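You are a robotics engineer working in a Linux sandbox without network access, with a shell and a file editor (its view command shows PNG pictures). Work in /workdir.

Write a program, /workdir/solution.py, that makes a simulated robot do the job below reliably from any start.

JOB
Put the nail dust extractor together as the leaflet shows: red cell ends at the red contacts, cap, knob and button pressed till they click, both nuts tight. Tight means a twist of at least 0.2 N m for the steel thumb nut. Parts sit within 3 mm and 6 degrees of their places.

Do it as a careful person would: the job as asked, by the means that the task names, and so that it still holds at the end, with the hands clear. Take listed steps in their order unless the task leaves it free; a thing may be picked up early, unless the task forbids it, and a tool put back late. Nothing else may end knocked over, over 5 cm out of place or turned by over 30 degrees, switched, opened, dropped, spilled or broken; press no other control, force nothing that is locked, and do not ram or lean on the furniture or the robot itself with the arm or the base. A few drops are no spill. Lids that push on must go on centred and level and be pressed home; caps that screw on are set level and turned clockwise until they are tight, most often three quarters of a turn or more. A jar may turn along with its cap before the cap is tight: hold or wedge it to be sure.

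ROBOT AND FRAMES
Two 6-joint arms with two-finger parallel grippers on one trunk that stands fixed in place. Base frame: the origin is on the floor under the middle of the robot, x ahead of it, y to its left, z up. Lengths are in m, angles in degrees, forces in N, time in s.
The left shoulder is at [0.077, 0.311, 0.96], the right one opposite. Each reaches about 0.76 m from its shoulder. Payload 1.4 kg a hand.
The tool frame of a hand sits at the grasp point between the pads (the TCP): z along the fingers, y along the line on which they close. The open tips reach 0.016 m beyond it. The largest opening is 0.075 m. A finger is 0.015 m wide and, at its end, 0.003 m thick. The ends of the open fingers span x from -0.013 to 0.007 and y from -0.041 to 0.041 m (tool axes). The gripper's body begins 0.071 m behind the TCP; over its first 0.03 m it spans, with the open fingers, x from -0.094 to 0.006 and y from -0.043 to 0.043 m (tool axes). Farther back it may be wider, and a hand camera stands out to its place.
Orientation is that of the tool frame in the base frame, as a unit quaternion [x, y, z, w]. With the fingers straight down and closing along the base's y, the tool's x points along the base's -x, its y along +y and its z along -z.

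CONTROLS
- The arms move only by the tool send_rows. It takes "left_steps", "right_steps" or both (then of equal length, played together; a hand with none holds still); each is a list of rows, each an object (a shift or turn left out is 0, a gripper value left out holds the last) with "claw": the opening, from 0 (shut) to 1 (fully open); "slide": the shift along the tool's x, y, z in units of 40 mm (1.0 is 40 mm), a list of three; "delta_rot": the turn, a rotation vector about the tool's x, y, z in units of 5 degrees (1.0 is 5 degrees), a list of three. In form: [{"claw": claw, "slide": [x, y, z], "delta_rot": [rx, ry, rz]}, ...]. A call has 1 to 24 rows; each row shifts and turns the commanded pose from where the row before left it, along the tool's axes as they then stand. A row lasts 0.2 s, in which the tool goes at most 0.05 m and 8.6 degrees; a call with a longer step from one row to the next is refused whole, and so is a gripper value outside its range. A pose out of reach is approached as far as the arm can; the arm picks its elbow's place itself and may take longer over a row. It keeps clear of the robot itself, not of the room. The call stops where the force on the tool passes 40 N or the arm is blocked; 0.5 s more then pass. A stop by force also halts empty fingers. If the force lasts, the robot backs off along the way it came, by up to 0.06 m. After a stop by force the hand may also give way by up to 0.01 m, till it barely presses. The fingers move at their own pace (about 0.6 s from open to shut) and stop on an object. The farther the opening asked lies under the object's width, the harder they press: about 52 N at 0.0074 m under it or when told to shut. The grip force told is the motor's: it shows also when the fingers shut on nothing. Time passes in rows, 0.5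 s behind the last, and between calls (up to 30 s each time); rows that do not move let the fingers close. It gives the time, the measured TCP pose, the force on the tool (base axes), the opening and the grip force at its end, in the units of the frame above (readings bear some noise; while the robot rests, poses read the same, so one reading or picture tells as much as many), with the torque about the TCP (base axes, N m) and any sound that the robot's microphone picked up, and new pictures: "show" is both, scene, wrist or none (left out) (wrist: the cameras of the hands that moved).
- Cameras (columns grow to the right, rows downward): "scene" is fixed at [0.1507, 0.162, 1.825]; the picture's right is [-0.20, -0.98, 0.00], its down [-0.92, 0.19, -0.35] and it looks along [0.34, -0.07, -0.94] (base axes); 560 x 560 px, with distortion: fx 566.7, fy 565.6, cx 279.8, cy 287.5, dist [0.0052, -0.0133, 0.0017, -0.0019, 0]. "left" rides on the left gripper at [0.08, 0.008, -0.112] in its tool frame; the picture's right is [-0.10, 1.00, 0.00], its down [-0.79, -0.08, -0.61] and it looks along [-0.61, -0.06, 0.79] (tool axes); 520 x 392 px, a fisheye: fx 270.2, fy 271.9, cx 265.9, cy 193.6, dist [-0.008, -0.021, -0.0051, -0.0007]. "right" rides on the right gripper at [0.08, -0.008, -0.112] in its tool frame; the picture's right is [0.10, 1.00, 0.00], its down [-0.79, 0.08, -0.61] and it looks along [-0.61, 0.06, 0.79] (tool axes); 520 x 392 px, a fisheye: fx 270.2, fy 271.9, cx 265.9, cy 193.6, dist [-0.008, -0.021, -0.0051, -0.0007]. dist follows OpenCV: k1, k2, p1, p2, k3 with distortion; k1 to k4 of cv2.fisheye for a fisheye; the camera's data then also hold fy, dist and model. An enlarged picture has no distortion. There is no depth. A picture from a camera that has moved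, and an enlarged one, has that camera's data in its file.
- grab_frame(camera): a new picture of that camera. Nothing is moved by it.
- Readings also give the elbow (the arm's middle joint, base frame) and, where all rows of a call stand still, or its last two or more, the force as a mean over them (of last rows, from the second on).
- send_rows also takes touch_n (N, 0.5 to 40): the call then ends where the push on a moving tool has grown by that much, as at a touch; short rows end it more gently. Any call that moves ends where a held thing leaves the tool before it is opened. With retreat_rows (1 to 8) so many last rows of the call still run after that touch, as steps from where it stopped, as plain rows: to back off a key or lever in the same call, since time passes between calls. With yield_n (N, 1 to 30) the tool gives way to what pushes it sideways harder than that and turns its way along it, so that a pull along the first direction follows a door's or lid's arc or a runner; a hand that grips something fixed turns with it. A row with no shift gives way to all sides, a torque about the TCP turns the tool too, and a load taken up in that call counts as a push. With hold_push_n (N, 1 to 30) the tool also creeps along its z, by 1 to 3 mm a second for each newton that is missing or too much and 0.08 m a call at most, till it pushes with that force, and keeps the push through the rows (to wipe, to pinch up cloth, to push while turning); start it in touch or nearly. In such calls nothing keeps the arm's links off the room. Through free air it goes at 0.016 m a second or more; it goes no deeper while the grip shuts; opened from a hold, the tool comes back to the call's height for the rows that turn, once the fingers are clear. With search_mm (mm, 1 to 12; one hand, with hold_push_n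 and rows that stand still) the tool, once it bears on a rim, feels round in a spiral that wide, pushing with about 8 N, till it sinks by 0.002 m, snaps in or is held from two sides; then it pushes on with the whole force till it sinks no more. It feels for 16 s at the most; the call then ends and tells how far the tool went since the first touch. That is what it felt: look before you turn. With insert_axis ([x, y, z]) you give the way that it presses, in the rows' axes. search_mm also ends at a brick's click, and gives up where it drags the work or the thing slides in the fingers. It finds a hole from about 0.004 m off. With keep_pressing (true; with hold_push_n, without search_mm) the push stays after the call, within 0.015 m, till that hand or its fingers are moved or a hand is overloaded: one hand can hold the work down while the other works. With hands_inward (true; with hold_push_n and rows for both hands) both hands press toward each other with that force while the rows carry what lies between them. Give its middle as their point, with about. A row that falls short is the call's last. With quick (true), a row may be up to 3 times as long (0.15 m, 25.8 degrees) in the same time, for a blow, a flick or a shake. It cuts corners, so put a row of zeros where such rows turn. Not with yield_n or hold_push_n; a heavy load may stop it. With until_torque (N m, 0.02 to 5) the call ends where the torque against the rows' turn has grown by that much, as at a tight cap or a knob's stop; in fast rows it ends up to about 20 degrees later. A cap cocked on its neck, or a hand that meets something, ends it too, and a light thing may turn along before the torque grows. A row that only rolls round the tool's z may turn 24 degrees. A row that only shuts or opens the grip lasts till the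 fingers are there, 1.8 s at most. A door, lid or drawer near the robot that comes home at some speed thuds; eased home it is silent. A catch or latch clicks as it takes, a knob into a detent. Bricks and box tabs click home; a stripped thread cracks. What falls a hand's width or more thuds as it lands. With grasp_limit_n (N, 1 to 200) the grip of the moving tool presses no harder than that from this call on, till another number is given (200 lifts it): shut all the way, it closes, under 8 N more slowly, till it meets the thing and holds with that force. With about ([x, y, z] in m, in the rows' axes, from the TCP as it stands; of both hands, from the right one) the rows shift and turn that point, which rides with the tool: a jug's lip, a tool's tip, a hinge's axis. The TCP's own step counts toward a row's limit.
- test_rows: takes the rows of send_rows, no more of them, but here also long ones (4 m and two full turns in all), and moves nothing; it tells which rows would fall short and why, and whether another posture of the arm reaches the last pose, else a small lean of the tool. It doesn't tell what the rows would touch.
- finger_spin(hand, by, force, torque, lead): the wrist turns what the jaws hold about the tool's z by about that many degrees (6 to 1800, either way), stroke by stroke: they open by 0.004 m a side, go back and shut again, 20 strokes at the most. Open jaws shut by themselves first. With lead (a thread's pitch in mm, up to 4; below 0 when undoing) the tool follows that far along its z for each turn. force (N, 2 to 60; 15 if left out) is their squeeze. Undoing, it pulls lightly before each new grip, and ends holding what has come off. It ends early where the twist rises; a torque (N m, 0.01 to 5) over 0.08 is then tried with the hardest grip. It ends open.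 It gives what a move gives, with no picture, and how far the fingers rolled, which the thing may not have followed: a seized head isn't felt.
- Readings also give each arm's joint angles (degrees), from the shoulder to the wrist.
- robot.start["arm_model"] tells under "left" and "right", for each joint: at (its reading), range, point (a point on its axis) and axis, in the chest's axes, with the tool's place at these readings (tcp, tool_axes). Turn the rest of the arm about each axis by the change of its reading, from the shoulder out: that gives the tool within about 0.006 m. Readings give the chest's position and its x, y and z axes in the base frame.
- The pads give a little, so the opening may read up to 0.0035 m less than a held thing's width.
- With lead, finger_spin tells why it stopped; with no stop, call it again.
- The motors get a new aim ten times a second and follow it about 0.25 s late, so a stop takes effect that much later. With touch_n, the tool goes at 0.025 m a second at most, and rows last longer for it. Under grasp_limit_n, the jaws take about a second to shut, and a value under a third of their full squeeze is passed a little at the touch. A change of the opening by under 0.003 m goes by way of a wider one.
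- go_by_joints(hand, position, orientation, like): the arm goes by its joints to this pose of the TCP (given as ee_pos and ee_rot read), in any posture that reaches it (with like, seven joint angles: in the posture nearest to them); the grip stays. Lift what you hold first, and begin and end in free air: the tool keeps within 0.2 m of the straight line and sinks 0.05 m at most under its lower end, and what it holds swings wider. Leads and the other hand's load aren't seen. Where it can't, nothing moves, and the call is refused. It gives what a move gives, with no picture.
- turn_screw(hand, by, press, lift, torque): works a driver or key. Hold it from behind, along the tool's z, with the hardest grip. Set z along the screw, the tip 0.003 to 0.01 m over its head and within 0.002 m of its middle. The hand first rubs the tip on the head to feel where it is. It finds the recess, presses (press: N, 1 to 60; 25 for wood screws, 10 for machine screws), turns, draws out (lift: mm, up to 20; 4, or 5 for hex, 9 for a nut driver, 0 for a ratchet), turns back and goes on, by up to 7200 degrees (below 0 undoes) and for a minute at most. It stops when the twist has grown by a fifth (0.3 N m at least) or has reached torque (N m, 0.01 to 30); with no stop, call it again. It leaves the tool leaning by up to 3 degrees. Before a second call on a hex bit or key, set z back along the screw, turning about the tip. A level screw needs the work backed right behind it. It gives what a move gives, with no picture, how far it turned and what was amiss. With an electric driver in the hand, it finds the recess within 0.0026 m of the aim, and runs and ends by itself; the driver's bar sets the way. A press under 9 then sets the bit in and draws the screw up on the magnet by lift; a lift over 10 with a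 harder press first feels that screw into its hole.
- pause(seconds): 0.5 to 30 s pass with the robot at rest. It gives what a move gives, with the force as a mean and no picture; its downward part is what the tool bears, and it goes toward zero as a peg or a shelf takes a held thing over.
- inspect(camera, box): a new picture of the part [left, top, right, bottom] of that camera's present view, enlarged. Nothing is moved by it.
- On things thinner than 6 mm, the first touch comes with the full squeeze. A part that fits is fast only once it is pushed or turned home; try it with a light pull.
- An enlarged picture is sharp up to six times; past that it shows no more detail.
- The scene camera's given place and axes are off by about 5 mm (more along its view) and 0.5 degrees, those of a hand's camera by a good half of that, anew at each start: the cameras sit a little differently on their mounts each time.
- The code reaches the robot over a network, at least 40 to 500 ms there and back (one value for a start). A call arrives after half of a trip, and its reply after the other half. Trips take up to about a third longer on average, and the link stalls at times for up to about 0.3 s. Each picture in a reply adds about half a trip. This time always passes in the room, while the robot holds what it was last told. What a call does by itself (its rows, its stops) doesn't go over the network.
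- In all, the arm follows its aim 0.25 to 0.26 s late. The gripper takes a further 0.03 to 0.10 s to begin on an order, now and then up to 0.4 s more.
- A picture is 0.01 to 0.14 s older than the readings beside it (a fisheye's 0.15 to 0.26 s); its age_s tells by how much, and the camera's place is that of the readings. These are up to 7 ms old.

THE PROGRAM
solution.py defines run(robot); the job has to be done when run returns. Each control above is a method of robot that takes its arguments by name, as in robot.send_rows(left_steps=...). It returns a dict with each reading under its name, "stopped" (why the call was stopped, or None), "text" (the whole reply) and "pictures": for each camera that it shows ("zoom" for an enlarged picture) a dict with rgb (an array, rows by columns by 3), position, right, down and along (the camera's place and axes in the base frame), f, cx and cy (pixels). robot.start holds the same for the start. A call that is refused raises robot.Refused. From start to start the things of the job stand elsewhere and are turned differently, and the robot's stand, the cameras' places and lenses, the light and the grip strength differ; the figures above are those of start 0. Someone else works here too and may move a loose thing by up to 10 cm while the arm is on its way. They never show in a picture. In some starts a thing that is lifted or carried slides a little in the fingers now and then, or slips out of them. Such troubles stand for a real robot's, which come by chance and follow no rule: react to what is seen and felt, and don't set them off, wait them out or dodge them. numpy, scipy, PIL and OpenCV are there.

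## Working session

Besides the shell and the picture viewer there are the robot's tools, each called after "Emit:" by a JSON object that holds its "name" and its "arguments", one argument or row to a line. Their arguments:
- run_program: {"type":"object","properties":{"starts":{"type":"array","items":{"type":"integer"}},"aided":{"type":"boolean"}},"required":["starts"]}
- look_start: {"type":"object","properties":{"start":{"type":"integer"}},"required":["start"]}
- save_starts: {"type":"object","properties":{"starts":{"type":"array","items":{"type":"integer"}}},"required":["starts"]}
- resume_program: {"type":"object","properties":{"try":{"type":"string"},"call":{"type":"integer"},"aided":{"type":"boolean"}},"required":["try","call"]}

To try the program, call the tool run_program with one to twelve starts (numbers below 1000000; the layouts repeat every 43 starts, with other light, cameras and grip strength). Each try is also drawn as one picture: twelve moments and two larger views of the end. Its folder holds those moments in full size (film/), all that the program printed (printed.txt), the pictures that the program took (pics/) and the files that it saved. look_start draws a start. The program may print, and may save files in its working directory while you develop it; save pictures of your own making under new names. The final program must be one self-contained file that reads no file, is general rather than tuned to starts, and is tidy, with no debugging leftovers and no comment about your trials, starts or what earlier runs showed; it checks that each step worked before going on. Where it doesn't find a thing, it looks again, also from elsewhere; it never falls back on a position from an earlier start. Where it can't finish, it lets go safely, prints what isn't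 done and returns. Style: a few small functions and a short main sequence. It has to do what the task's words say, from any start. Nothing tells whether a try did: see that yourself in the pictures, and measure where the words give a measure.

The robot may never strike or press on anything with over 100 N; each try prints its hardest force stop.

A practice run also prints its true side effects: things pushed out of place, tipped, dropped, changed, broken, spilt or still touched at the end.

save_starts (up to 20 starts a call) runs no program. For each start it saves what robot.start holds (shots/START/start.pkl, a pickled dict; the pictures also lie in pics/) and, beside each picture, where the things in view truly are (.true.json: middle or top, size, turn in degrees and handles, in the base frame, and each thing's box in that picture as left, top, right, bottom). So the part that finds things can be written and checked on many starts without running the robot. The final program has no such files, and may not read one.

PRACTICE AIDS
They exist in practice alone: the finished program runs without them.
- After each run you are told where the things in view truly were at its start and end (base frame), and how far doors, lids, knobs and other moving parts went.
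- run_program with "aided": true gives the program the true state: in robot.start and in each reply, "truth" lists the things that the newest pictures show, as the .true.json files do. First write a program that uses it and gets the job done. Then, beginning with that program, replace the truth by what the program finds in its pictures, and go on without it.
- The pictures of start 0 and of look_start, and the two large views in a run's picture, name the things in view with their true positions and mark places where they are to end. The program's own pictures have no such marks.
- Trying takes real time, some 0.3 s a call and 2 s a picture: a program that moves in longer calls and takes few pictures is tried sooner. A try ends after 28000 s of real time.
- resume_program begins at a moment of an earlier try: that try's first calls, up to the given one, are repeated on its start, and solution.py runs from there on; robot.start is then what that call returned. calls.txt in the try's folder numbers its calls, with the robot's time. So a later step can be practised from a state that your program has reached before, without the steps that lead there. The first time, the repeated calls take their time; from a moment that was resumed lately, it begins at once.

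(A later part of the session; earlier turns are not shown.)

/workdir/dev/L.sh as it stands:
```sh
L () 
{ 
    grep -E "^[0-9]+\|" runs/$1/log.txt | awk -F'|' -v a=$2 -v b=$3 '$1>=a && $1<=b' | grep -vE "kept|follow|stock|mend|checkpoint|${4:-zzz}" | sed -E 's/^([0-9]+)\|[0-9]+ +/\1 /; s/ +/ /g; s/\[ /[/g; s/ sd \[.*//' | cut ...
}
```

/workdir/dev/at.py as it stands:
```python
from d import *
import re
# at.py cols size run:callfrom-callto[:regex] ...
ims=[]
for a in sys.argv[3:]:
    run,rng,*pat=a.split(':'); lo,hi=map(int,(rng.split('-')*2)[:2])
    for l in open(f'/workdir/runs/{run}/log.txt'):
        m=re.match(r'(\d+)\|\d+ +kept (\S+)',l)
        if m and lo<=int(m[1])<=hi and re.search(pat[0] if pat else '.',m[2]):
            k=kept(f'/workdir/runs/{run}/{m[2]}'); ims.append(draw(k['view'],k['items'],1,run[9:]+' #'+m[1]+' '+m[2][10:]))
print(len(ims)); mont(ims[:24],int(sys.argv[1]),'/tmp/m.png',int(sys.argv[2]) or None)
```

Emit:
{"name": "run_program", "arguments": {
  "starts": [33,34,35,36,37,38,39,40,41,42,64,74],
  "aided": true
}}

```text
start 33: the program ran to its end; ended at 1818 s after 937 calls; force stops 0; side effects: none; picture: runs/025_start33/film.png
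truly, at the start (base frame, m): extractor housing middle [0.513, 0.02, 0.798], turned -90.0 degrees; fan motor middle [0.442, 0.492, 0.763], turned 24.0 degrees; fan wheel middle [0.418, 0.351, 0.755], turned -90.0 degrees; battery cell middle [0.45, -0.195, 0.753], turned -90.0 degrees; battery cell middle [0.395, -0.22, 0.753], turned -74.0 degrees; wrist rest middle [0.492, -0.41, 0.764], turned -127.0 degrees; filter frame middle [0.576, 0.233, 0.756], turned -90.0 degrees; pleated filter middle [0.676, 0.407, 0.752], turned 163.0 degrees; pleated filter middle [0.589, -0.418, 0.751], turned -6.0 degrees; copper grille middle [0.576, -0.193, 0.758], turned -90.0 degrees; rubber washer middle [0.321, 0.232, 0.744], turned 145.0 degrees; rubber washer middle [0.653, 0.1, 0.75], turned -105.0 degrees; yellow fan cap middle [0.468, 0.188, 0.752], turned 90.0 degrees; speed knob middle [0.384, 0.187, 0.754], turned -141.0 degrees; power button middle [0.315, 0.177, 0.747], turned 35.0 degrees; steel thumb nut middle [0.45, -0.115, 0.752], turned 90.0 degrees
truly, at the end (base frame, m): extractor housing middle [0.513, 0.019, 0.798], turned -90.0 degrees; fan motor middle [0.558, 0.019, 0.775], turned 0.0 degrees; fan wheel middle [0.558, 0.02, 0.781], turned -158.0 degrees; battery cell middle [0.447, 0.02, 0.784], turned -90.0 degrees; battery cell middle [0.423, 0.02, 0.784], turned 90.0 degrees; wrist rest middle [0.435, 0.019, 0.793], turned -90.0 degrees; filter frame middle [0.558, 0.02, 0.814], turned -90.0 degrees; pleated filter middle [0.558, -0.016, 0.816], turned 90.0 degrees; pleated filter middle [0.558, 0.054, 0.816], turned 90.0 degrees; copper grille middle [0.557, 0.018, 0.828], turned -90.0 degrees; rubber washer middle [0.557, 0.093, 0.832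], turned 171.0 degrees; rubber washer middle [0.653, 0.1, 0.75], turned -105.0 degrees; yellow fan cap middle [0.558, 0.019, 0.796], turned 76.0 degrees; speed knob middle [0.435, -0.049, 0.781], turned -169.0 degrees; power button middle [0.435, 0.089, 0.779], turned 50.0 degrees; steel thumb nut middle [0.45, -0.115, 0.752], turned 90.0 degrees
Stopped, as no washer is found within reach. Not done: washer, nut, nut.

start 34: the program ran to its end; ended at 1685 s after 977 calls; force stops 0; side effects: none; picture: runs/025_start34/film.png
truly, at the start (base frame, m): extractor housing middle [0.513, -0.03, 0.798], turned -90.0 degrees; fan motor middle [0.429, 0.192, 0.769], turned 101.0 degrees; fan wheel middle [0.375, 0.298, 0.755], turned -127.0 degrees; battery cell middle [0.468, -0.283, 0.753], turned -148.0 degrees; battery cell middle [0.384, -0.286, 0.753], turned 8.0 degrees; wrist rest middle [0.383, -0.417, 0.767], turned -118.0 degrees; filter frame middle [0.576, 0.183, 0.756], turned -90.0 degrees; pleated filter middle [0.555, 0.368, 0.753], turned -44.0 degrees; pleated filter middle [0.67, -0.413, 0.753], turned 31.0 degrees; copper grille middle [0.576, -0.243, 0.758], turned -90.0 degrees; rubber washer middle [0.319, -0.115, 0.744], turned -14.0 degrees; rubber washer middle [0.329, 0.08, 0.744], turned -18.0 degrees; yellow fan cap middle [0.468, 0.138, 0.752], turned 90.0 degrees; speed knob middle [0.432, 0.14, 0.754], turned 177.0 degrees; power button middle [0.383, 0.202, 0.753], turned -13.0 degrees; steel thumb nut middle [0.467, -0.149, 0.752], turned 25.0 degrees
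truly, at the end (base frame, m): extractor housing middle [0.512, -0.03, 0.798], turned -90.0 degrees; fan motor middle [0.557, -0.03, 0.775], turned 90.0 degrees; fan wheel middle [0.557, -0.029, 0.781], turned -149.0 degrees; battery cell middle [0.446, -0.03, 0.784], turned -90.0 degrees; battery cell middle [0.423, -0.03, 0.784], turned 90.0 degrees; wrist rest middle [0.434, -0.03, 0.793], turned -90.0 degrees; filter frame middle [0.557, -0.03, 0.814], turned -90.0 degrees; pleated filter middle [0.558, 0.005, 0.816], turned -90.0 degrees; pleated filter middle [0.558, -0.064, 0.816], turned 90.0 degrees; copper grille middle [0.557, -0.031, 0.828], turned -90.0 degrees; rubber washer middle [0.557, 0.044, 0.832], turned 17.0 degrees; rubber washer middle [0.557, -0.104, 0.832], turned -58.0 degrees; yellow fan cap middle [0.557, -0.03, 0.796], turned 85.0 degrees; speed knob middle [0.434, -0.099, 0.781], turned 162.0 degrees; power button middle [0.434, 0.039, 0.779], turned -28.0 degrees; steel thumb nut middle [0.557, -0.104, 0.848], turned -112.0 degrees
The extractor is put together.

start 35: the program ran to its end; ended at 1878 s after 1068 calls; force stops 0; side effects: none; picture: runs/025_start35/film.png
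truly, at the start (base frame, m): extractor housing middle [0.498, -0.056, 0.798], turned 88.0 degrees; fan motor middle [0.352, 0.18, 0.767], turned -172.0 degrees; fan wheel middle [0.472, 0.348, 0.75], turned -132.0 degrees; battery cell middle [0.414, -0.284, 0.753], turned 103.0 degrees; battery cell middle [0.363, -0.254, 0.753], turned -154.0 degrees; wrist rest middle [0.381, -0.381, 0.767], turned -101.0 degrees; filter frame middle [0.585, 0.143, 0.756], turned -91.0 degrees; pleated filter middle [0.63, 0.296, 0.754], turned -80.0 degrees; pleated filter middle [0.539, -0.491, 0.752], turned -10.0 degrees; copper grille middle [0.576, -0.283, 0.758], turned -91.0 degrees; rubber washer middle [0.452, 0.212, 0.75], turned -48.0 degrees; rubber washer middle [0.313, -0.039, 0.744], turned -180.0 degrees; yellow fan cap middle [0.473, 0.135, 0.752], turned 175.0 degrees; speed knob middle [0.406, 0.108, 0.754], turned -68.0 degrees; power button middle [0.323, 0.119, 0.747], turned -119.0 degrees; steel thumb nut middle [0.452, -0.202, 0.752], turned 89.0 degrees
truly, at the end (base frame, m): extractor housing middle [0.497, -0.055, 0.798], turned 88.0 degrees; fan motor middle [0.452, -0.054, 0.775], turned 88.0 degrees; fan wheel middle [0.452, -0.053, 0.781], turned 176.0 degrees; battery cell middle [0.586, -0.059, 0.784], turned -92.0 degrees; battery cell middle [0.564, -0.057, 0.784], turned 88.0 degrees; wrist rest middle [0.575, -0.058, 0.793], turned 88.0 degrees; filter frame middle [0.451, -0.054, 0.814], turned -92.0 degrees; pleated filter middle [0.451, -0.089, 0.816], turned -92.0 degrees; pleated filter middle [0.451, -0.017, 0.816], turned 88.0 degrees; copper grille middle [0.451, -0.053, 0.828], turned -92.0 degrees; rubber washer middle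 [0.455, 0.02, 0.832], turned -62.0 degrees; rubber washer middle [0.45, -0.128, 0.832], turned 137.0 degrees; yellow fan cap middle [0.452, -0.054, 0.796], turned 144.0 degrees; speed knob middle [0.578, 0.011, 0.781], turned -68.0 degrees; power button middle [0.573, -0.127, 0.779], turned -166.0 degrees; steel thumb nut middle [0.45, -0.128, 0.847], turned -121.0 degrees
The extractor is put together.

start 36: the program ran to its end; ended at 2060 s after 1111 calls; force stops 0; side effects: none; picture: runs/025_start36/film.png
truly, at the start (base frame, m): extractor housing middle [0.463, 0.07, 0.798], turned -90.0 degrees; fan motor middle [0.296, 0.29, 0.767], turned 45.0 degrees; fan wheel middle [0.336, 0.424, 0.755], turned 100.0 degrees; battery cell middle [0.376, -0.127, 0.753], turned 108.0 degrees; battery cell middle [0.283, -0.072, 0.747], turned 35.0 degrees; wrist rest middle [0.329, -0.243, 0.767], turned 111.0 degrees; filter frame middle [0.526, 0.283, 0.756], turned -90.0 degrees; pleated filter middle [0.517, 0.47, 0.753], turned 46.0 degrees; pleated filter middle [0.551, -0.342, 0.752], turned -165.0 degrees; copper grille middle [0.513, -0.121, 0.758], turned 84.0 degrees; rubber washer middle [0.364, 0.199, 0.75], turned -158.0 degrees; rubber washer middle [0.286, -0.024, 0.744], turned 16.0 degrees; yellow fan cap middle [0.418, 0.238, 0.752], turned 90.0 degrees; speed knob middle [0.402, 0.322, 0.754], turned 140.0 degrees; power button middle [0.319, 0.215, 0.753], turned -109.0 degrees; steel thumb nut middle [0.4, -0.065, 0.752], turned 90.0 degrees
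truly, at the end (base frame, m): extractor housing middle [0.463, 0.07, 0.798], turned -90.0 degrees; fan motor middle [0.507, 0.071, 0.775], turned 90.0 degrees; fan wheel middle [0.508, 0.07, 0.781], turned 50.0 degrees; battery cell middle [0.373, 0.07, 0.784], turned 90.0 degrees; battery cell middle [0.396, 0.07, 0.784], turned -90.0 degrees; wrist rest middle [0.385, 0.07, 0.793], turned 90.0 degrees; filter frame middle [0.507, 0.07, 0.814], turned -90.0 degrees; pleated filter middle [0.508, 0.106, 0.816], turned 90.0 degrees; pleated filter middle [0.508, 0.034, 0.816], turned -90.0 degrees; copper grille middle [0.507, 0.07, 0.828], turned 90.0 degrees; rubber washer middle [0.508, 0.145, 0.832], turned -170.0 degrees; rubber washer middle [0.507, -0.004, 0.832], turned -14.0 degrees; yellow fan cap middle [0.507, 0.071, 0.796], turned 71.0 degrees; speed knob middle [0.385, 0.001, 0.781], turned 79.0 degrees; power button middle [0.385, 0.139, 0.779], turned -125.0 degrees; steel thumb nut middle [0.508, 0.144, 0.847], turned -69.0 degrees
The extractor is put together.

start 37: the program ran to its end; ended at 2445 s after 1198 calls; force stops 0; side effects: none; picture: runs/025_start37/film.png
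truly, at the start (base frame, m): extractor housing middle [0.566, 0.04, 0.798], turned -90.0 degrees; fan motor middle [0.379, 0.122, 0.763], turned 101.0 degrees; fan wheel middle [0.452, 0.417, 0.755], turned 141.0 degrees; battery cell middle [0.485, -0.182, 0.753], turned -98.0 degrees; battery cell middle [0.429, -0.144, 0.753], turned 176.0 degrees; wrist rest middle [0.431, -0.291, 0.767], turned 121.0 degrees; filter frame middle [0.628, 0.253, 0.756], turned -90.0 degrees; pleated filter middle [0.672, 0.429, 0.754], turned 29.0 degrees; pleated filter middle [0.606, -0.404, 0.751], turned -49.0 degrees; copper grille middle [0.626, -0.154, 0.758], turned -15.0 degrees; rubber washer middle [0.518, 0.324, 0.75], turned 87.0 degrees; rubber washer middle [0.417, -0.006, 0.75], turned -17.0 degrees; yellow fan cap middle [0.52, 0.207, 0.752], turned 90.0 degrees; speed knob middle [0.475, 0.207, 0.754], turned 90.0 degrees; power button middle [0.368, 0.311, 0.747], turned -127.0 degrees; steel thumb nut middle [0.495, -0.08, 0.752], turned 30.0 degrees
truly, at the end (base frame, m): extractor housing middle [0.565, 0.04, 0.798], turned -90.0 degrees; fan motor middle [0.61, 0.04, 0.775], turned -180.0 degrees; fan wheel middle [0.61, 0.04, 0.781], turned 101.0 degrees; battery cell middle [0.499, 0.039, 0.784], turned -90.0 degrees; battery cell middle [0.475, 0.04, 0.784], turned 90.0 degrees; wrist rest middle [0.487, 0.039, 0.793], turned -90.0 degrees; filter frame middle [0.611, 0.039, 0.814], turned -90.0 degrees; pleated filter middle [0.61, 0.004, 0.816], turned 90.0 degrees; pleated filter middle [0.61, 0.073, 0.816], turned -90.0 degrees; copper grille middle [0.61, 0.039, 0.828], turned 90.0 degrees; rubber washer middle [0.609, 0.114, 0.832],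 turned 72.0 degrees; rubber washer middle [0.61, -0.034, 0.832], turned -32.0 degrees; yellow fan cap middle [0.61, 0.04, 0.796], turned 73.0 degrees; speed knob middle [0.487, -0.029, 0.781], turned 59.0 degrees; power button middle [0.487, 0.109, 0.779], turned -156.0 degrees; steel thumb nut middle [0.61, -0.034, 0.849], turned -7.0 degrees

start 38: the program ran to its end; ended at 1555 s after 864 calls; force stops 0; side effects: none; picture: runs/025_start38/film.png
truly, at the start (base frame, m): extractor housing middle [0.463, 0.07, 0.798], turned -90.0 degrees; fan motor middle [0.283, 0.316, 0.766], turned -39.0 degrees; fan wheel middle [0.4, 0.473, 0.753], turned 3.0 degrees; battery cell middle [0.4, -0.145, 0.753], turned -90.0 degrees; battery cell middle [0.326, -0.166, 0.753], turned -94.0 degrees; wrist rest middle [0.408, -0.303, 0.767], turned 70.0 degrees; filter frame middle [0.55, 0.342, 0.756], turned -95.0 degrees; pleated filter middle [0.556, 0.512, 0.751], turned 162.0 degrees; pleated filter middle [0.546, -0.307, 0.754], turned 68.0 degrees; copper grille middle [0.526, -0.143, 0.758], turned -90.0 degrees; rubber washer middle [0.278, 0.111, 0.744], turned -59.0 degrees; rubber washer middle [0.414, 0.362, 0.75], turned 73.0 degrees; yellow fan cap middle [0.39, 0.283, 0.752], turned -163.0 degrees; speed knob middle [0.373, 0.238, 0.754], turned 90.0 degrees; power button middle [0.276, 0.204, 0.747], turned -59.0 degrees; steel thumb nut middle [0.4, -0.065, 0.752], turned 90.0 degrees
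truly, at the end (base frame, m): extractor housing middle [0.463, 0.07, 0.798], turned -90.0 degrees; fan motor middle [0.507, 0.07, 0.775], turned -90.0 degrees; fan wheel middle [0.507, 0.071, 0.781], turned -53.0 degrees; battery cell middle [0.373, 0.07, 0.784], turned 90.0 degrees; battery cell middle [0.396, 0.07, 0.784], turned -90.0 degrees; wrist rest middle [0.384, 0.069, 0.793], turned 90.0 degrees; filter frame middle [0.507, 0.07, 0.814], turned -90.0 degrees; pleated filter middle [0.507, 0.105, 0.816], turned 90.0 degrees; pleated filter middle [0.507, 0.034, 0.816], turned 90.0 degrees; copper grille middle [0.507, 0.069, 0.828], turned -90.0 degrees; rubber washer middle [0.507, -0.004, 0.832], turned -86.0 degrees; rubber washer middle [0.508, 0.144, 0.832], turned 44.0 degrees; yellow fan cap middle [0.507, 0.07, 0.796], turned 168.0 degrees; speed knob middle [0.385, 0.001, 0.781], turned 58.0 degrees; power button middle [0.385, 0.139, 0.779], turned -45.0 degrees; steel thumb nut middle [0.508, -0.004, 0.848], turned 110.0 degrees
The extractor is put together.

start 39: the program ran to its end; ended at 1240 s after 617 calls; force stops 0; side effects: none; picture: runs/025_start39/film.png
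truly, at the start (base frame, m): extractor housing middle [0.478, -0.025, 0.798], turned -90.0 degrees; fan motor middle [0.281, 0.244, 0.763], turned 34.0 degrees; fan wheel middle [0.384, 0.406, 0.75], turned -172.0 degrees; battery cell middle [0.414, -0.24, 0.753], turned -90.0 degrees; battery cell middle [0.337, -0.239, 0.753], turned -22.0 degrees; wrist rest middle [0.425, -0.459, 0.764], turned -147.0 degrees; filter frame middle [0.542, 0.187, 0.756], turned -90.0 degrees; pleated filter middle [0.551, 0.376, 0.753], turned 29.0 degrees; pleated filter middle [0.589, -0.422, 0.753], turned 83.0 degrees; copper grille middle [0.533, -0.226, 0.758], turned -180.0 degrees; rubber washer middle [0.331, 0.315, 0.75], turned 3.0 degrees; rubber washer middle [0.288, 0.064, 0.744], turned 82.0 degrees; yellow fan cap middle [0.432, 0.157, 0.752], turned 10.0 degrees; speed knob middle [0.388, 0.143, 0.754], turned 90.0 degrees; power button middle [0.285, 0.101, 0.747], turned -153.0 degrees; steel thumb nut middle [0.415, -0.141, 0.752], turned 180.0 degrees
truly, at the end (base frame, m): extractor housing middle [0.478, -0.025, 0.798], turned -90.0 degrees; fan motor middle [0.523, -0.025, 0.775], turned 90.0 degrees; fan wheel middle [0.523, -0.026, 0.781], turned 101.0 degrees; battery cell middle [0.411, -0.025, 0.784], turned -90.0 degrees; battery cell middle [0.389, -0.025, 0.784], turned 90.0 degrees; wrist rest middle [0.399, -0.025, 0.793], turned -90.0 degrees; filter frame middle [0.522, -0.025, 0.814], turned -90.0 degrees; pleated filter middle [0.551, 0.376, 0.753], turned 29.0 degrees; pleated filter middle [0.524, 0.011, 0.82], turned 90.0 degrees; copper grille middle [0.533, -0.226, 0.758], turned -180.0 degrees; rubber washer middle [0.331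, 0.315, 0.75], turned 3.0 degrees; rubber washer middle [0.288, 0.064, 0.744], turned 82.0 degrees; yellow fan cap middle [0.523, -0.025, 0.796], turned -5.0 degrees; speed knob middle [0.4, -0.094, 0.781], turned 75.0 degrees; power button middle [0.4, 0.044, 0.779], turned -168.0 degrees; steel thumb nut middle [0.414, -0.141, 0.752], turned 180.0 degrees
Stopped, as no filter is found within reach. Not done: filter, filter, grille, washer, washer, nut, nut.

start 40: the program ran to its end; ended at 1635 s after 935 calls; force stops 0; side effects: none; picture: runs/025_start40/film.png
truly, at the start (base frame, m): extractor housing middle [0.513, 0.07, 0.798], turned -90.0 degrees; fan motor middle [0.418, 0.295, 0.769], turned -90.0 degrees; fan wheel middle [0.419, 0.431, 0.755], turned -156.0 degrees; battery cell middle [0.434, -0.166, 0.753], turned -58.0 degrees; battery cell middle [0.322, -0.143, 0.747], turned -141.0 degrees; wrist rest middle [0.463, -0.364, 0.764], turned -89.0 degrees; filter frame middle [0.576, 0.283, 0.756], turned -90.0 degrees; pleated filter middle [0.567, 0.487, 0.752], turned -122.0 degrees; pleated filter middle [0.552, -0.343, 0.752], turned 17.0 degrees; copper grille middle [0.576, -0.143, 0.758], turned -90.0 degrees; rubber washer middle [0.474, 0.187, 0.75], turned -61.0 degrees; rubber washer middle [0.381, 0.34, 0.75], turned 169.0 degrees; yellow fan cap middle [0.468, 0.238, 0.752], turned 90.0 degrees; speed knob middle [0.423, 0.238, 0.754], turned 90.0 degrees; power button middle [0.325, 0.202, 0.747], turned -57.0 degrees; steel thumb nut middle [0.45, -0.065, 0.752], turned 90.0 degrees
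truly, at the end (base frame, m): extractor housing middle [0.513, 0.07, 0.798], turned -90.0 degrees; fan motor middle [0.558, 0.071, 0.775], turned -90.0 degrees; fan wheel middle [0.558, 0.071, 0.781], turned -158.0 degrees; battery cell middle [0.423, 0.07, 0.784], turned 90.0 degrees; battery cell middle [0.447, 0.07, 0.784], turned -90.0 degrees; wrist rest middle [0.435, 0.07, 0.793], turned 90.0 degrees; filter frame middle [0.558, 0.07, 0.814], turned -90.0 degrees; pleated filter middle [0.557, 0.105, 0.816], turned -90.0 degrees; pleated filter middle [0.559, 0.034, 0.816], turned 90.0 degrees; copper grille middle [0.557, 0.069, 0.828], turned -90.0 degrees; rubber washer middle [0.558, -0.004, 0.832], turned -60.0 degrees; rubber washer middle [0.558, 0.144, 0.832], turned 103.0 degrees; yellow fan cap middle [0.558, 0.071, 0.796], turned 59.0 degrees; speed knob middle [0.435, 0.001, 0.781], turned 59.0 degrees; power button middle [0.435, 0.139, 0.779], turned -56.0 degrees; steel thumb nut middle [0.558, 0.144, 0.847], turned 23.0 degrees
The extractor is put together.

start 41: the program ran to its end; ended at 2215 s after 1123 calls; force stops 0; side effects: none; picture: runs/025_start41/film.png
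truly, at the start (base frame, m): extractor housing middle [0.371, -0.049, 0.798], turned -90.0 degrees; fan motor middle [0.512, 0.297, 0.769], turned 52.0 degrees; fan wheel middle [0.215, 0.294, 0.755], turned -156.0 degrees; battery cell middle [0.317, -0.268, 0.753], turned -30.0 degrees; battery cell middle [0.216, -0.272, 0.753], turned -130.0 degrees; wrist rest middle [0.271, -0.347, 0.767], turned -10.0 degrees; filter frame middle [0.435, 0.163, 0.756], turned -90.0 degrees; pleated filter middle [0.396, 0.329, 0.754], turned -127.0 degrees; pleated filter middle [0.41, -0.442, 0.754], turned 146.0 degrees; copper grille middle [0.433, -0.263, 0.758], turned -90.0 degrees; rubber washer middle [0.176, -0.141, 0.744], turned -16.0 degrees; rubber washer middle [0.188, 0.058, 0.744], turned -117.0 degrees; yellow fan cap middle [0.319, 0.14, 0.752], turned -152.0 degrees; speed knob middle [0.303, 0.099, 0.754], turned 100.0 degrees; power button middle [0.184, 0.147, 0.747], turned -157.0 degrees; steel thumb nut middle [0.328, -0.186, 0.752], turned -142.0 degrees
truly, at the end (base frame, m): extractor housing middle [0.368, -0.001, 0.798], turned -92.0 degrees; fan motor middle [0.413, -0.003, 0.775], turned -2.0 degrees; fan wheel middle [0.413, -0.004, 0.781], turned 47.0 degrees; battery cell middle [0.279, 0.001, 0.784], turned 89.0 degrees; battery cell middle [0.302, 0.0, 0.784], turned -92.0 degrees; wrist rest middle [0.291, 0.001, 0.793], turned 88.0 degrees; filter frame middle [0.414, -0.002, 0.814], turned -91.0 degrees; pleated filter middle [0.415, 0.032, 0.816], turned -92.0 degrees; pleated filter middle [0.414, -0.037, 0.816], turned 89.0 degrees; copper grille middle [0.414, -0.002, 0.828], turned -92.0 degrees; rubber washer middle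 [0.411, -0.077, 0.832], turned -6.0 degrees; rubber washer middle [0.415, 0.072, 0.832], turned 19.0 degrees; yellow fan cap middle [0.413, -0.003, 0.796], turned 176.0 degrees; speed knob middle [0.289, -0.068, 0.781], turned 84.0 degrees; power button middle [0.292, 0.07, 0.779], turned 96.0 degrees; steel thumb nut middle [0.415, 0.071, 0.847], turned 6.0 degrees
The extractor is put together.

start 42: the program ran to its end; ended at 2349 s after 1060 calls; force stops 0; side effects: none; picture: runs/025_start42/film.png
truly, at the start (base frame, m): extractor housing middle [0.463, -0.03, 0.798], turned -90.0 degrees; fan motor middle [0.274, 0.155, 0.763], turned 114.0 degrees; fan wheel middle [0.389, 0.358, 0.755], turned -35.0 degrees; battery cell middle [0.442, -0.257, 0.753], turned 73.0 degrees; battery cell middle [0.343, -0.245, 0.753], turned -90.0 degrees; wrist rest middle [0.301, -0.391, 0.766], turned -9.0 degrees; filter frame middle [0.526, 0.183, 0.756], turned -90.0 degrees; pleated filter middle [0.594, 0.329, 0.754], turned 65.0 degrees; pleated filter middle [0.554, -0.453, 0.752], turned -57.0 degrees; copper grille middle [0.526, -0.243, 0.758], turned -90.0 degrees; rubber washer middle [0.278, 0.34, 0.744], turned 53.0 degrees; yellow fan cap middle [0.395, 0.103, 0.752], turned 24.0 degrees; speed knob middle [0.373, 0.138, 0.754], turned 90.0 degrees; power button middle [0.268, -0.014, 0.747], turned -113.0 degrees; steel thumb nut middle [0.4, -0.165, 0.752], turned 90.0 degrees; steel thumb nut middle [0.263, -0.151, 0.746], turned -173.0 degrees
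truly, at the end (base frame, m): extractor housing middle [0.455, -0.001, 0.798], turned -79.0 degrees; fan motor middle [0.498, 0.008, 0.775], turned 11.0 degrees; fan wheel middle [0.498, 0.009, 0.781], turned -94.0 degrees; battery cell middle [0.39, -0.013, 0.784], turned -79.0 degrees; battery cell middle [0.366, -0.017, 0.784], turned 101.0 degrees; wrist rest middle [0.379, -0.016, 0.793], turned 101.0 degrees; filter frame middle [0.498, 0.007, 0.814], turned -79.0 degrees; pleated filter middle [0.492, 0.043, 0.816], turned 101.0 degrees; pleated filter middle [0.506, -0.027, 0.816], turned -79.0 degrees; copper grille middle [0.498, 0.009, 0.828], turned -79.0 degrees; rubber washer middle [0.513, -0.064, 0.832], turned -32.0 degrees; rubber washer middle [0.484, 0.081, 0.832], turned -40.0 degrees; yellow fan cap middle [0.498, 0.008, 0.796], turned 6.0 degrees; speed knob middle [0.391, -0.083, 0.781], turned 72.0 degrees; power button middle [0.365, 0.052, 0.779], turned -68.0 degrees; steel thumb nut middle [0.513, -0.065, 0.847], turned -26.0 degrees
The extractor is put together.

start 64: the program ran to its end; ended at 1027 s after 428 calls; force stops 0; side effects: none; picture: runs/025_start64/film.png
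truly, at the start (base frame, m): extractor housing middle [0.363, -0.03, 0.798], turned -90.0 degrees; fan motor middle [0.195, 0.145, 0.767], turned 98.0 degrees; fan wheel middle [0.259, 0.384, 0.751], turned -1.0 degrees; battery cell middle [0.3, -0.245, 0.753], turned -90.0 degrees; battery cell middle [0.258, -0.212, 0.753], turned 95.0 degrees; wrist rest middle [0.349, -0.447, 0.764], turned 8.0 degrees; filter frame middle [0.426, 0.183, 0.756], turned -90.0 degrees; pleated filter middle [0.495, 0.326, 0.754], turned -82.0 degrees; pleated filter middle [0.459, -0.406, 0.754], turned 7.0 degrees; copper grille middle [0.426, -0.243, 0.758], turned -90.0 degrees; rubber washer middle [0.196, -0.172, 0.744], turned -56.0 degrees; rubber washer middle [0.337, 0.324, 0.75], turned 47.0 degrees; yellow fan cap middle [0.318, 0.138, 0.752], turned 90.0 degrees; speed knob middle [0.273, 0.138, 0.754], turned 90.0 degrees; power button middle [0.195, 0.056, 0.748], turned 91.0 degrees; steel thumb nut middle [0.3, -0.165, 0.752], turned 90.0 degrees
truly, at the end (base frame, m): extractor housing middle [0.363, -0.03, 0.798], turned -90.0 degrees; fan motor middle [0.408, -0.03, 0.775], turned 90.0 degrees; fan wheel middle [0.407, -0.029, 0.781], turned -105.0 degrees; battery cell middle [0.296, -0.031, 0.784], turned -90.0 degrees; battery cell middle [0.273, -0.03, 0.784], turned 90.0 degrees; wrist rest middle [0.349, -0.447, 0.764], turned 8.0 degrees; filter frame middle [0.426, 0.183, 0.756], turned -90.0 degrees; pleated filter middle [0.495, 0.326, 0.754], turned -82.0 degrees; pleated filter middle [0.459, -0.406, 0.754], turned 7.0 degrees; copper grille middle [0.426, -0.243, 0.758], turned -90.0 degrees; rubber washer middle [0.196, -0.172, 0.744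], turned -56.0 degrees; rubber washer middle [0.337, 0.324, 0.75], turned 47.0 degrees; yellow fan cap middle [0.408, -0.03, 0.796], turned 90.0 degrees; speed knob middle [0.285, -0.099, 0.781], turned 45.0 degrees; power button middle [0.314, 0.18, 0.754], turned 31.0 degrees; steel thumb nut middle [0.3, -0.165, 0.752], turned 90.0 degrees
Stopped, as the button could not be fitted. Not done: button, wrist rest, frame, filter, filter, grille, washer, washer, nut, nut.

start 74: the program ran to its end; ended at 2378 s after 1111 calls; force stops 1, the hardest at 40 N; side effects: none; picture: runs/025_start74/film.png
truly, at the start (base frame, m): extractor housing middle [0.375, -0.03, 0.798], turned -89.0 degrees; fan motor middle [0.278, 0.194, 0.769], turned -89.0 degrees; fan wheel middle [0.271, 0.317, 0.755], turned 72.0 degrees; battery cell middle [0.315, -0.246, 0.753], turned -89.0 degrees; battery cell middle [0.259, -0.264, 0.753], turned -78.0 degrees; wrist rest middle [0.189, -0.438, 0.761], turned -85.0 degrees; filter frame middle [0.436, 0.184, 0.756], turned -89.0 degrees; pleated filter middle [0.481, 0.414, 0.751], turned -133.0 degrees; pleated filter middle [0.508, -0.44, 0.752], turned 134.0 degrees; copper grille middle [0.433, -0.21, 0.758], turned -176.0 degrees; rubber washer middle [0.187, 0.192, 0.744], turned 168.0 degrees; rubber washer middle [0.178, 0.024, 0.744], turned 43.0 degrees; yellow fan cap middle [0.334, 0.157, 0.752], turned 35.0 degrees; speed knob middle [0.283, 0.137, 0.754], turned 91.0 degrees; power button middle [0.238, 0.023, 0.753], turned 179.0 degrees; steel thumb nut middle [0.306, -0.186, 0.752], turned -19.0 degrees
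truly, at the end (base frame, m): extractor housing middle [0.397, -0.042, 0.798], turned -91.0 degrees; fan motor middle [0.442, -0.042, 0.775], turned -1.0 degrees; fan wheel middle [0.441, -0.041, 0.781], turned -54.0 degrees; battery cell middle [0.33, -0.039, 0.784], turned -91.0 degrees; battery cell middle [0.307, -0.039, 0.784], turned 89.0 degrees; wrist rest middle [0.32, -0.039, 0.793], turned 89.0 degrees; filter frame middle [0.441, -0.042, 0.814], turned -91.0 degrees; pleated filter middle [0.441, -0.007, 0.816], turned -91.0 degrees; pleated filter middle [0.439, -0.076, 0.816], turned 89.0 degrees; copper grille middle [0.442, -0.042, 0.828], turned -92.0 degrees; rubber washer middle [0.444, 0.031, 0.832], turned 142.0 degrees; rubber washer middle [0.44, -0.116, 0.832], turned 109.0 degrees; yellow fan cap middle [0.442, -0.042, 0.796], turned 4.0 degrees; speed knob middle [0.318, -0.109, 0.781], turned 59.0 degrees; power button middle [0.321, 0.029, 0.779], turned 133.0 degrees; steel thumb nut middle [0.444, 0.031, 0.847], turned 132.0 degrees
```

```bash
cd /workdir; . dev/L.sh; for s in 33 34 35 36 37 38 39 40 41 42 64 74; do echo "== $s: $(grep -c missed runs/025_start$s/log.txt) missed; cpu $(tail -1 runs/025_start$s/log.txt | cut -d' ' -f1)"; grep -E "TROUBLE|GIVEN|lost|shove|nudge|mat adj|Error" runs/025_start$s/log.txt | sed -E 's/ +/ /g' | cut -c1-100 | head -24; done
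```

```text
== 33: 1 missed; cpu 937|175
233|60 mat adjusted [-4. -0.13]
336|65 mat adjusted [6. 0.19]
379|69 mat adjusted [-5. -0.16]
649|109 plan filter left nudge cost 1.96 tilt 44.18 0 0 0 [-30. 65. 43. 25. 1. -3.] [-31. 59. 54. 19
684|120 TROUBLE the hand does not get to its place
792|136 mat adjusted [-1. -0.03]
797|137 mat adjusted [1. 0.03]
834|143 plan washer left shove cost 10.50 tilt 20.00 0 0 0 [-16. 57. 65. 31. -0. 43.] [-20. 61. 57. 
841|145 TROUBLE the left arm was stopped: stopped in row 24 (left hand): the arm was blocked (hand o
933|175 GIVEN UP no washer is found within reach
== 34: 3 missed; cpu 977|139
202|65 TROUBLE the left arm was stopped: stopped in row 11 (left hand): the arm was blocked (hand on
389|75 mat adjusted [-7. 0.11]
668|117 mat adjusted [ 7. -0.11]
721|120 mat adjusted [-1. 0.02]
770|125 mat adjusted [ 4. -0.06]
== 35: 4 missed; cpu 1068|140
250|59 mat adjusted [ 2. -0.04]
299|62 mat adjusted [ 2. -0.04]
357|65 mat adjusted [-3. 0.06]
967|127 mat adjusted [ 1. -0.02]
976|131 TROUBLE the nut is not between the fingers
983|133 mat adjusted [-1. 0.02]
== 36: 8 missed; cpu 1111|144
369|67 TROUBLE the wrist rest does not sit well in the fingers
== 37: 2 missed; cpu 1198|205
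185|54 mat adjusted [ 3. -0.01]
466|83 TROUBLE the right arm was stopped: stopped in row 9 (right hand): the held thing left the too
549|99 TROUBLE the hand does not get to its place
603|107 plan filter left nudge cost 1.27 tilt 24.19 0 0 0 [-24. 56. 57. 49. 2. -68.] [-25. 58. 53. 5
629|116 plan filter left shove cost 9.92 tilt 39.91 0 0 0 [20. 79. 38. 24. -1. 70.] [19. 64. 70. 7. 
638|127 plan filter left shove cost 9.92 tilt 40.00 0 0 0 [20. 79. 38. 24. -1. 70.] [19. 64. 70. 7. 
646|136 plan filter left shove cost 9.91 tilt 40.00 0 0 0 [19. 72. 48. 21. -0. 10.] [16. 61. 70. 10.
856|171 mat adjusted [-2. 0.]
897|175 mat adjusted [-1. 0.]
900|177 mat adjusted [ 1. -0.]
1017|186 TROUBLE the right arm was stopped: stopped in row 9 (right hand): the arm was blocked; the 
1065|191 TROUBLE the right arm was stopped: stopped in row 9 (right hand): the arm was blocked; the 
1131|199 TROUBLE the left arm was stopped: stopped in row 9 (left hand): the arm was blocked; the co
1198|205 GIVEN UP wall clock 2444.50
== 38: 2 missed; cpu 864|137
308|78 mat adjusted [-4. 0.02]
661|122 mat adjusted [ 5. -0.02]
== 39: 0 missed; cpu 617|203
198|64 mat adjusted [ 1. -0.]
514|96 plan filter left nudge cost 1.57 tilt 26.72 0 0 0 [-24. 61. 50. 37. -2. 55.] [-24. 56. 59. 33
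613|203 GIVEN UP no filter is found within reach
== 40: 3 missed; cpu 935|132
241|61 mat adjusted [-4. -0.]
565|99 TROUBLE the fingers have missed the grille
614|110 mat adjusted [2. 0.]
830|125 mat adjusted [2. 0.]
== 41: 8 missed; cpu 1123|407
245|58 mat adjusted [-7. 0.04]
325|63 mat adjusted [ 4. -0.02]
751|163 TROUBLE the fingers have missed the washer
768|183 TROUBLE the fingers have missed the washer
784|216 TROUBLE the fingers have missed the washer
804|246 TROUBLE the fingers have missed the washer
811|278 mat adjusted [ 1. -0.01]
819|278 TROUBLE the fingers have missed the washer
838|312 TROUBLE the fingers have missed the washer
842|362 plan washer right shove cost 19.74 tilt 10.00 0 0 0 [ 22. 29. 114. 27. 0. -21.] [ 28. 32. 10
== 42: 0 missed; cpu 1060|175
196|59 mat adjusted [-1. -0.01]
397|74 mat adjusted [2. 0.03]
641|109 mat adjusted [-0.05 4. ]
736|141 lost washer
767|154 plan washer right shove cost 12.44 tilt 10.00 0 0 0 [ 15. 60. 59. 50. -1. -46.] [ 20. 64. 51
797|156 mat adjusted [3. 0.02]
800|157 mat adjusted [2. 0.02]
815|158 TROUBLE the washer does not sit well in the fingers
831|159 mat adjusted [-1. -0.01]
== 64: 0 missed; cpu 428|263
197|58 mat adjusted [-16. 0.12]
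233|61 mat adjusted [-6. 0.05]
268|63 mat adjusted [-15. 0.11]
306|66 mat adjusted [-16. 0.12]
424|263 GIVEN UP the button could not be fitted
== 74: 2 missed; cpu 1111|620
189|68 mat adjusted [1. 0.04]
323|77 mat adjusted [2. 0.07]
599|126 mat adjusted [-3. -0.11]
614|138 TROUBLE the fingers have missed the washer
635|156 TROUBLE the fingers have missed the washer
700|192 plan washer right shove cost 18.13 tilt 0.00 0 0 0 [60. 44. 90. 46. 2. -2.] [55. 49. 82. 50.
722|218 mat adjusted [-1. -0.04]
844|243 plan nut right shove cost 14.95 tilt 10.00 0 0 0 [ 21. 33. 109. 29. 3. -24.] [ 27. 37. 103. 
860|243 TROUBLE the right arm was stopped: stopped in row 3 (right hand): the force on the tool pass
867|259 mat adjusted [-1. -0.04]
876|259 TROUBLE the hand does not get to its place
883|284 mat adjusted [-1. -0.04]
893|284 TROUBLE the hand does not get to its place
906|309 TROUBLE the hand is far from its place
913|347 mat adjusted [1. 0.04]
919|348 TROUBLE the hand is far from its place
923|358 plan nut right shove cost 22.29 tilt 10.00 0 0 0 [56. 58. 64. 49. 2. 2.] [54. 49. 80. 42. 2.
953|360 TROUBLE the right arm was stopped: stopped in row 3 (right hand): the arm was blocked (hand 
970|387 TROUBLE the hand does not get to its place
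988|407 TROUBLE the hand does not get to its place
1003|428 TROUBLE the hand does not get to its place
1019|460 TROUBLE the hand does not get to its place
1038|489 TROUBLE the hand does not get to its place
1045|517 mat adjusted [-1. -0.04]
```

```bash
cd /workdir; . dev/L.sh; W=150 L 025_start39 495 617 "sink|drive" | head -70
```

```text
496 TRUTH pleated filter (0.527, 0.012, 0.833) 90.00 1 
497 seat 0.54 [-1.06 1.55 0.15 -0.06 -0.21 0.09]
497 guide 0.54 [-0.15 0.3 0.01 0. -0. -0.15]
503 TRUTH pleated filter (0.524, 0.011, 0.832) 90.00 1 
504 seat 0.53 [-0.96 1.46 0.42 -0.07 -0.23 0.03]
504 guide 0.54 [-0.16 0.32 0.01 -0. -0. -0.12]
508 settled [1.14 0.07 0.44 0.32 0.16 0.36]
508 at [1.06 0.38 8.95 0.32 0.16 0.36]
513 TRUTH pleated filter (0.524, 0.011, 0.82) 90.00 4 
513 housing right 0.55 [-0.26 0.95 -0.19 0.09 -0.03 -0.07]
514 check_seat filter 0.48 [1.63 0.6 0.07 -0. -0.03 0.06] shown 0.77
514 check_seat filter 0.75 [-0.8 0.55 6.87 0.11 -3.89 0.14] shown 0.72
514 rise 11.10 0.48 0.75
514 plan filter left nudge cost 1.57 tilt 26.72 0 0 0 [-24. 61. 50. 37. -2. 55.] [-24. 56. 59. 33. -2. 55.]
520 relocated filter 0.75 [-24.99 -1.21 -2.11 -0.36 0.12 -0.04] z 812.04 tilt 3.81
520 plan filter right seat cost 3.65 tilt 25.00 54 64 64 [41. 43. 78. 37. -14. -38.] [39. 47. 70. 41. -13. -36.]
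525 relocated filter 0.79 [23.78 -0.19 2.73 0.03 -3.76 -0.03] z 814.78 tilt 3.76
557 mat refined [-5.66 -3.9 0. -0. -0. 0. ]
581 mat refined [0.45 -10.82 0. -0. -0. -0.28]
613 mat refined [-0.36 0.22 0. -0. -0. 0.28]
613 GIVEN UP no filter is found within reach
617 DONE 1239.60
```

```bash
cd /workdir/dev; python at.py 3 520 025_start39:505-540:'check_seat|relocate|check_place'
```

```text
4
```

View /tmp/m.png

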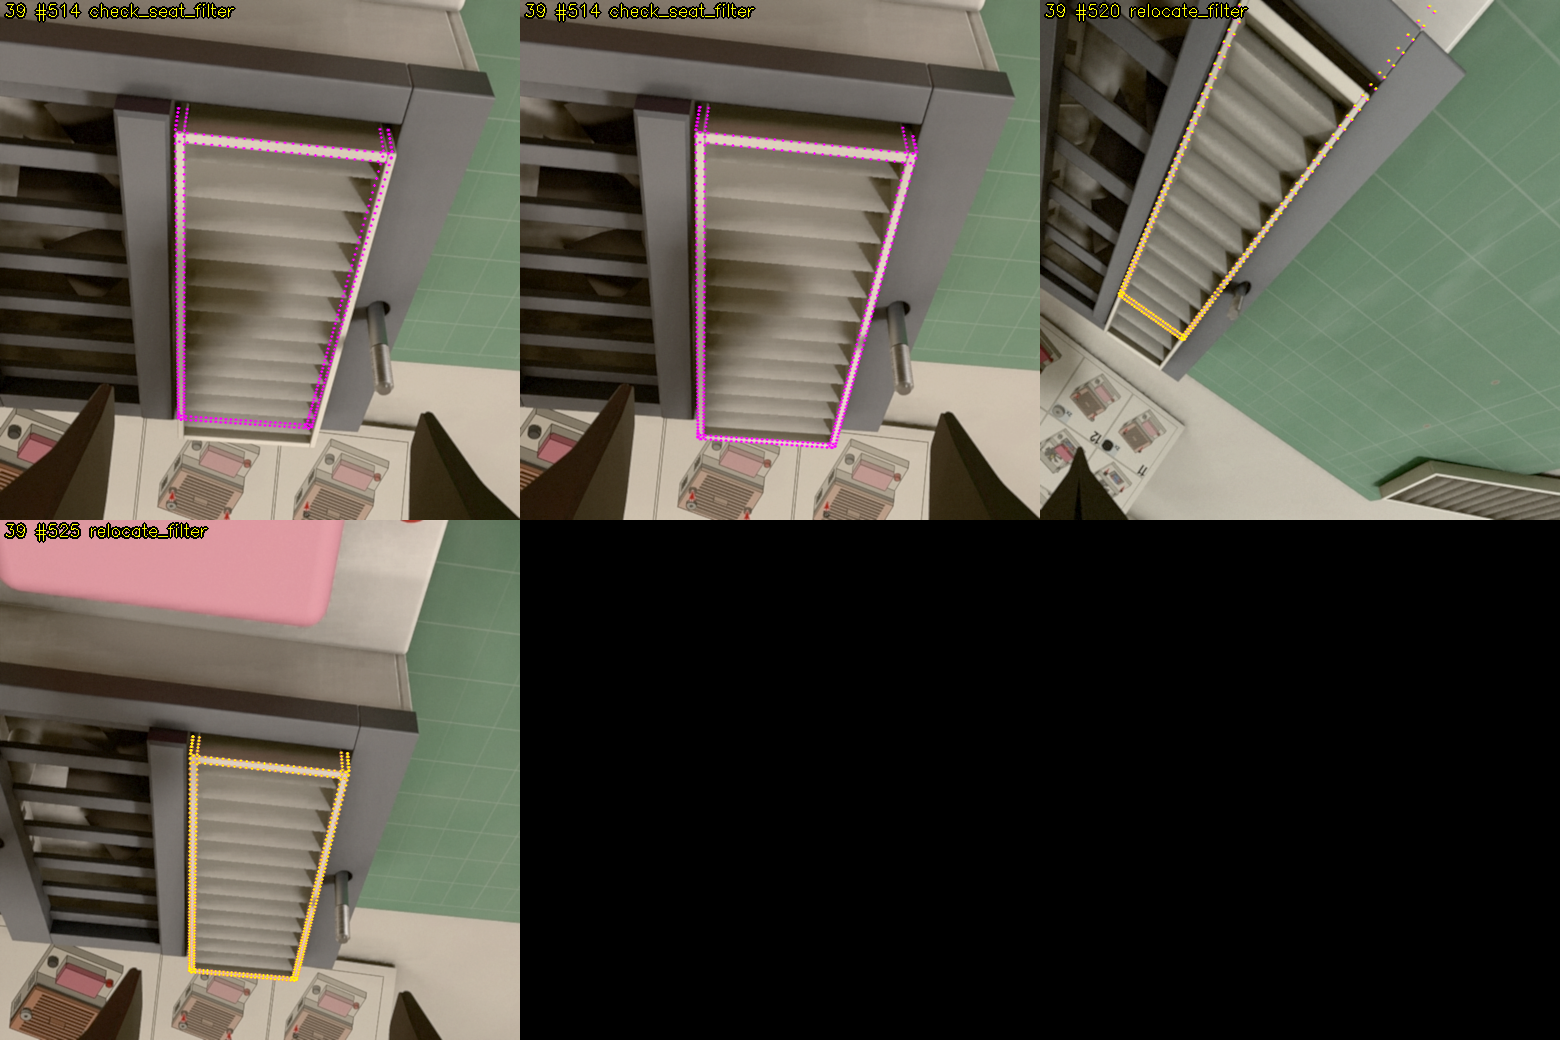

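```bash
cd /workdir; . dev/L.sh; W=150 L 025_start33 636 690 "sink" | head -44; echo; W=150 L 025_start37 592 626 "sink" | head -34; grep -c nudge runs/02[1-4]*/log.txt | grep -v ":0"
```

```text
638 TRUTH pleated filter (0.558, -0.007, 0.846) 99.00 12 
639 seat 0.61 [-0.59 -0.27 -1.42 0.47 0.23 0.6 ]
639 guide 0.57 [-0.32 0.05 -0.02 0. -0. -0.22]
643 settled [0.38 -0.69 1.77 -1.65 0.45 -0.08]
643 at [0.21 -1.41 12.77 -1.65 0.45 -0.08]
648 TRUTH pleated filter (0.559, -0.008, 0.829) 101.00 7 
648 housing left 0.66 [-0.8 -1.11 0.3 0.07 0.12 0.03]
649 check_seat filter 0.15 [-2.63 -1.74 -0.12 -0. -0.04 0.51] shown 0.75
649 check_seat filter 0.53 [3.61 8.28 12.71 6.66 0.43 9.49] shown 0.57
649 rise 23.72 0.15 0.53
649 plan filter left nudge cost 1.96 tilt 44.18 0 0 0 [-30. 65. 43. 25. 1. -3.] [-31. 59. 54. 19. 2. -3.]
655 relocated filter 0.50 [-36.75 24.63 -2.64 -11.07 6.39 -2.1 ] z 817.36 tilt 8.53
655 plan filter left seat cost 2.19 tilt 25.00 54 75 64 [-36. 49. 63. 47. 11. 42.] [-39. 56. 52. 45. 17. 36.]
658 relocated filter 0.60 [37.66 -24.21 6.65 9.23 -5.86 2.67] z 824.01 tilt 4.98
658 plan filter right seat cost 2.26 tilt 25.00 54 75 64 [31. 53. 58. 47. -6. -19.] [34. 57. 52. 53. -15. -30.]
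663 relocated filter 0.81 [-1.42 1.69 -0.93 2.29 -1.28 0.64] z 823.08 tilt 7.03
665 check_place filter 0.76 [-1.37 -0.23 -1.08 -0.02 -0.05 0.05] shown 1.00
668 check_place filter 0.76 [-0.49 0.46 -0.22 0.15 0.03 0.04] shown 1.00
684 TROUBLE the hand does not get to its place
688 plan filter right seat cost 3.70 tilt 35.00 54 64 64 [31. 48. 73. 26. -8. -18.] [34. 54. 62. 38. -20. -27.]

592 seat 0.55 [0.1 0.58 -0.38 -0. 0.17 0.1 ]
592 guide 0.54 [0.19 -0.29 -0. -0. 0. 0.12]
597 settled [-0.53 0.68 0.73 0.07 0.11 0.11]
597 at [-0.58 0.76 10.27 0.07 0.11 0.11]
602 TRUTH pleated filter (0.611, 0.076, 0.82) -90.00 9 
602 housing left 0.57 [-0.16 0.59 0.12 0.07 0.01 0.04]
603 check_seat filter 0.47 [0.67 0.81 0.55 -0.02 0.01 0.15] shown 0.77
603 check_seat filter 0.76 [-1.43 1.75 5.04 8.34 -0.03 -0.11] shown 0.85
603 rise 9.21 0.47 0.76
603 plan filter left nudge cost 1.27 tilt 24.19 0 0 0 [-24. 56. 57. 49. 2. -68.] [-25. 58. 53. 51. 3. -66.]
607 relocated filter 0.79 [2.17 2.67 0.1 0.15 -0.24 0.08] z 813.13 tilt 8.54
609 check_place filter 0.73 [-1.04 -1.5 -0.05 -0.08 -0.02 -0.04] shown 0.80
622 settled [-0.28 0.79 -2.26 0.25 0.2 -0.01]
623 drive 3 6 [0.11 -0.19 0.37 -0.38 -0.22 -0.06] [-0.62 8.02 -1.21]
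624 drive 6 6 [0.22 0.13 -0.38 -0.09 -0.36 -0.13] [-2.15 0.08 -0.81]
runs/024_start29/log.txt:1
```

```bash
cd /workdir; . dev/L.sh; W=150 L 025_start33 600 640 "sink" | head -44; echo;  W=150 L 025_start33 688 730 "sink" | head -34; cd dev; python at.py 4 390 025_start33:610-670:'study_hold|check_seat|relocate|check_place'
```

```text
602 TRUTH pleated filter (0.558, 0.054, 0.816) 90.00 0 
602 housing right 0.57 [-0.29 -0.07 0.35 -0. 0.15 -0.04]
603 check_seat filter 0.66 [-0.06 -0.37 0.63 0.02 -0.03 -0.15] shown 0.77
603 check_seat filter 0.77 [-1.41 -0.22 1.4 -0.21 -0.15 -0.03] shown 0.88
603 rise 2.22 0.66 0.77
603 ===== filter
603 plan filter left seat cost 8.30 tilt 45.00 54 75 64 [-3. 75. 38. 37. 41. 49.] [-44. 39. 91. 7. 31. 34.]
609 relocated filter 0.77 [-7.42 0.13 3.94 -2.02 1.14 -0.64] z 749.16 tilt 5.54
611 check_place filter 0.65 [4.72 -1.77 0.08 -0.01 -0.26 -0.15] shown 1.00
614 TRUTH pleated filter (0.677, 0.407, 0.752) 163.00 6 
614 check_place filter 0.71 [-2.1 0.9 -4.68 0.09 0.47 0.4 ] shown 0.98
621 settled [-0.54 -0.38 0.55 -0.3 -0.25 -0.35]
622 closed 55.10 54
624 TRUTH pleated filter (0.677, 0.41, 0.782) 155.00 11 
624 study_hold filter 0.62 [2.02 6.03 -9.98 -8.18 8.78 0.58] shown 0.98
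627 TRUTH pleated filter (0.551, -0.004, 0.868) 100.00 13 
627 study_hold filter 0.60 [-7.71 -0.58 0.14 -0.23 -0.04 0.3 ] shown 0.97
628 TRUTH pleated filter (0.551, -0.004, 0.868) 99.00 13 
628 housing left 0.60 [-0.87 -0.53 -4.09 0.47 0.45 -0.06]
630 TRUTH pleated filter (0.562, -0.007, 0.851) 99.00 14 
631 seat 0.62 [-0.88 -0.58 -1.42 0.48 0.21 0.45]
631 guide 0.58 [-0.67 0.18 -0.02 -0. -0.01 -0.2 ]
638 TRUTH pleated filter (0.558, -0.007, 0.846) 99.00 12 
639 seat 0.61 [-0.59 -0.27 -1.42 0.47 0.23 0.6 ]
639 guide 0.57 [-0.32 0.05 -0.02 0. -0. -0.22]

688 plan filter right seat cost 3.70 tilt 35.00 54 64 64 [31. 48. 73. 26. -8. -18.] [34. 54. 62. 38. -20. -27.]
691 relocated filter 0.82 [0.98 -0.08 1.28 -0.22 -0.04 -0.09] z 823.06 tilt 6.94
693 check_place filter 0.76 [-0.45 0.47 -1.06 0.16 -0.09 0.02] shown 1.00
696 check_place filter 0.72 [0.23 -0.23 -0.37 0.13 0.06 0.03] shown 1.00
712 settled [-1.58 1.23 -0.52 0.18 0.18 -0.11]
713 closed 53.20 54
715 TRUTH pleated filter (0.56, -0.006, 0.861) 101.00 8 
715 study_hold filter 0.67 [-0.06 -0.01 -0.03 0.57 0.62 -0.27] shown 0.93
717 TRUTH pleated filter (0.559, -0.016, 0.849) 90.00 0 
717 study_hold filter 0.70 [-0.75 -0.19 0.41 0.04 -0.12 -0.15] shown 0.93
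718 housing right 0.63 [-0.96 0.6 -0.1 0.02 0.12 -0.08]
720 TRUTH pleated filter (0.561, -0.012, 0.833) 90.00 1 
721 seat 0.61 [-0.17 0.49 0.05 -0.09 -0.05 0.03]
721 guide 0.57 [0. -0.25 0.01 0. -0. -0.09]
725 TRUTH pleated filter (0.56, -0.014, 0.832) 90.00 1 
726 seat 0.63 [-0. -0.08 0.08 -0.05 -0.01 -0.04]
726 guide 0.54 [0. -0.16 0.01 0. -0. -0.03]
728 settled [0.43 0.12 -0.73 0.04 0.12 -0.24]
728 at [0.38 0.03 8.87 0.04 0.12 -0.24]
12
```

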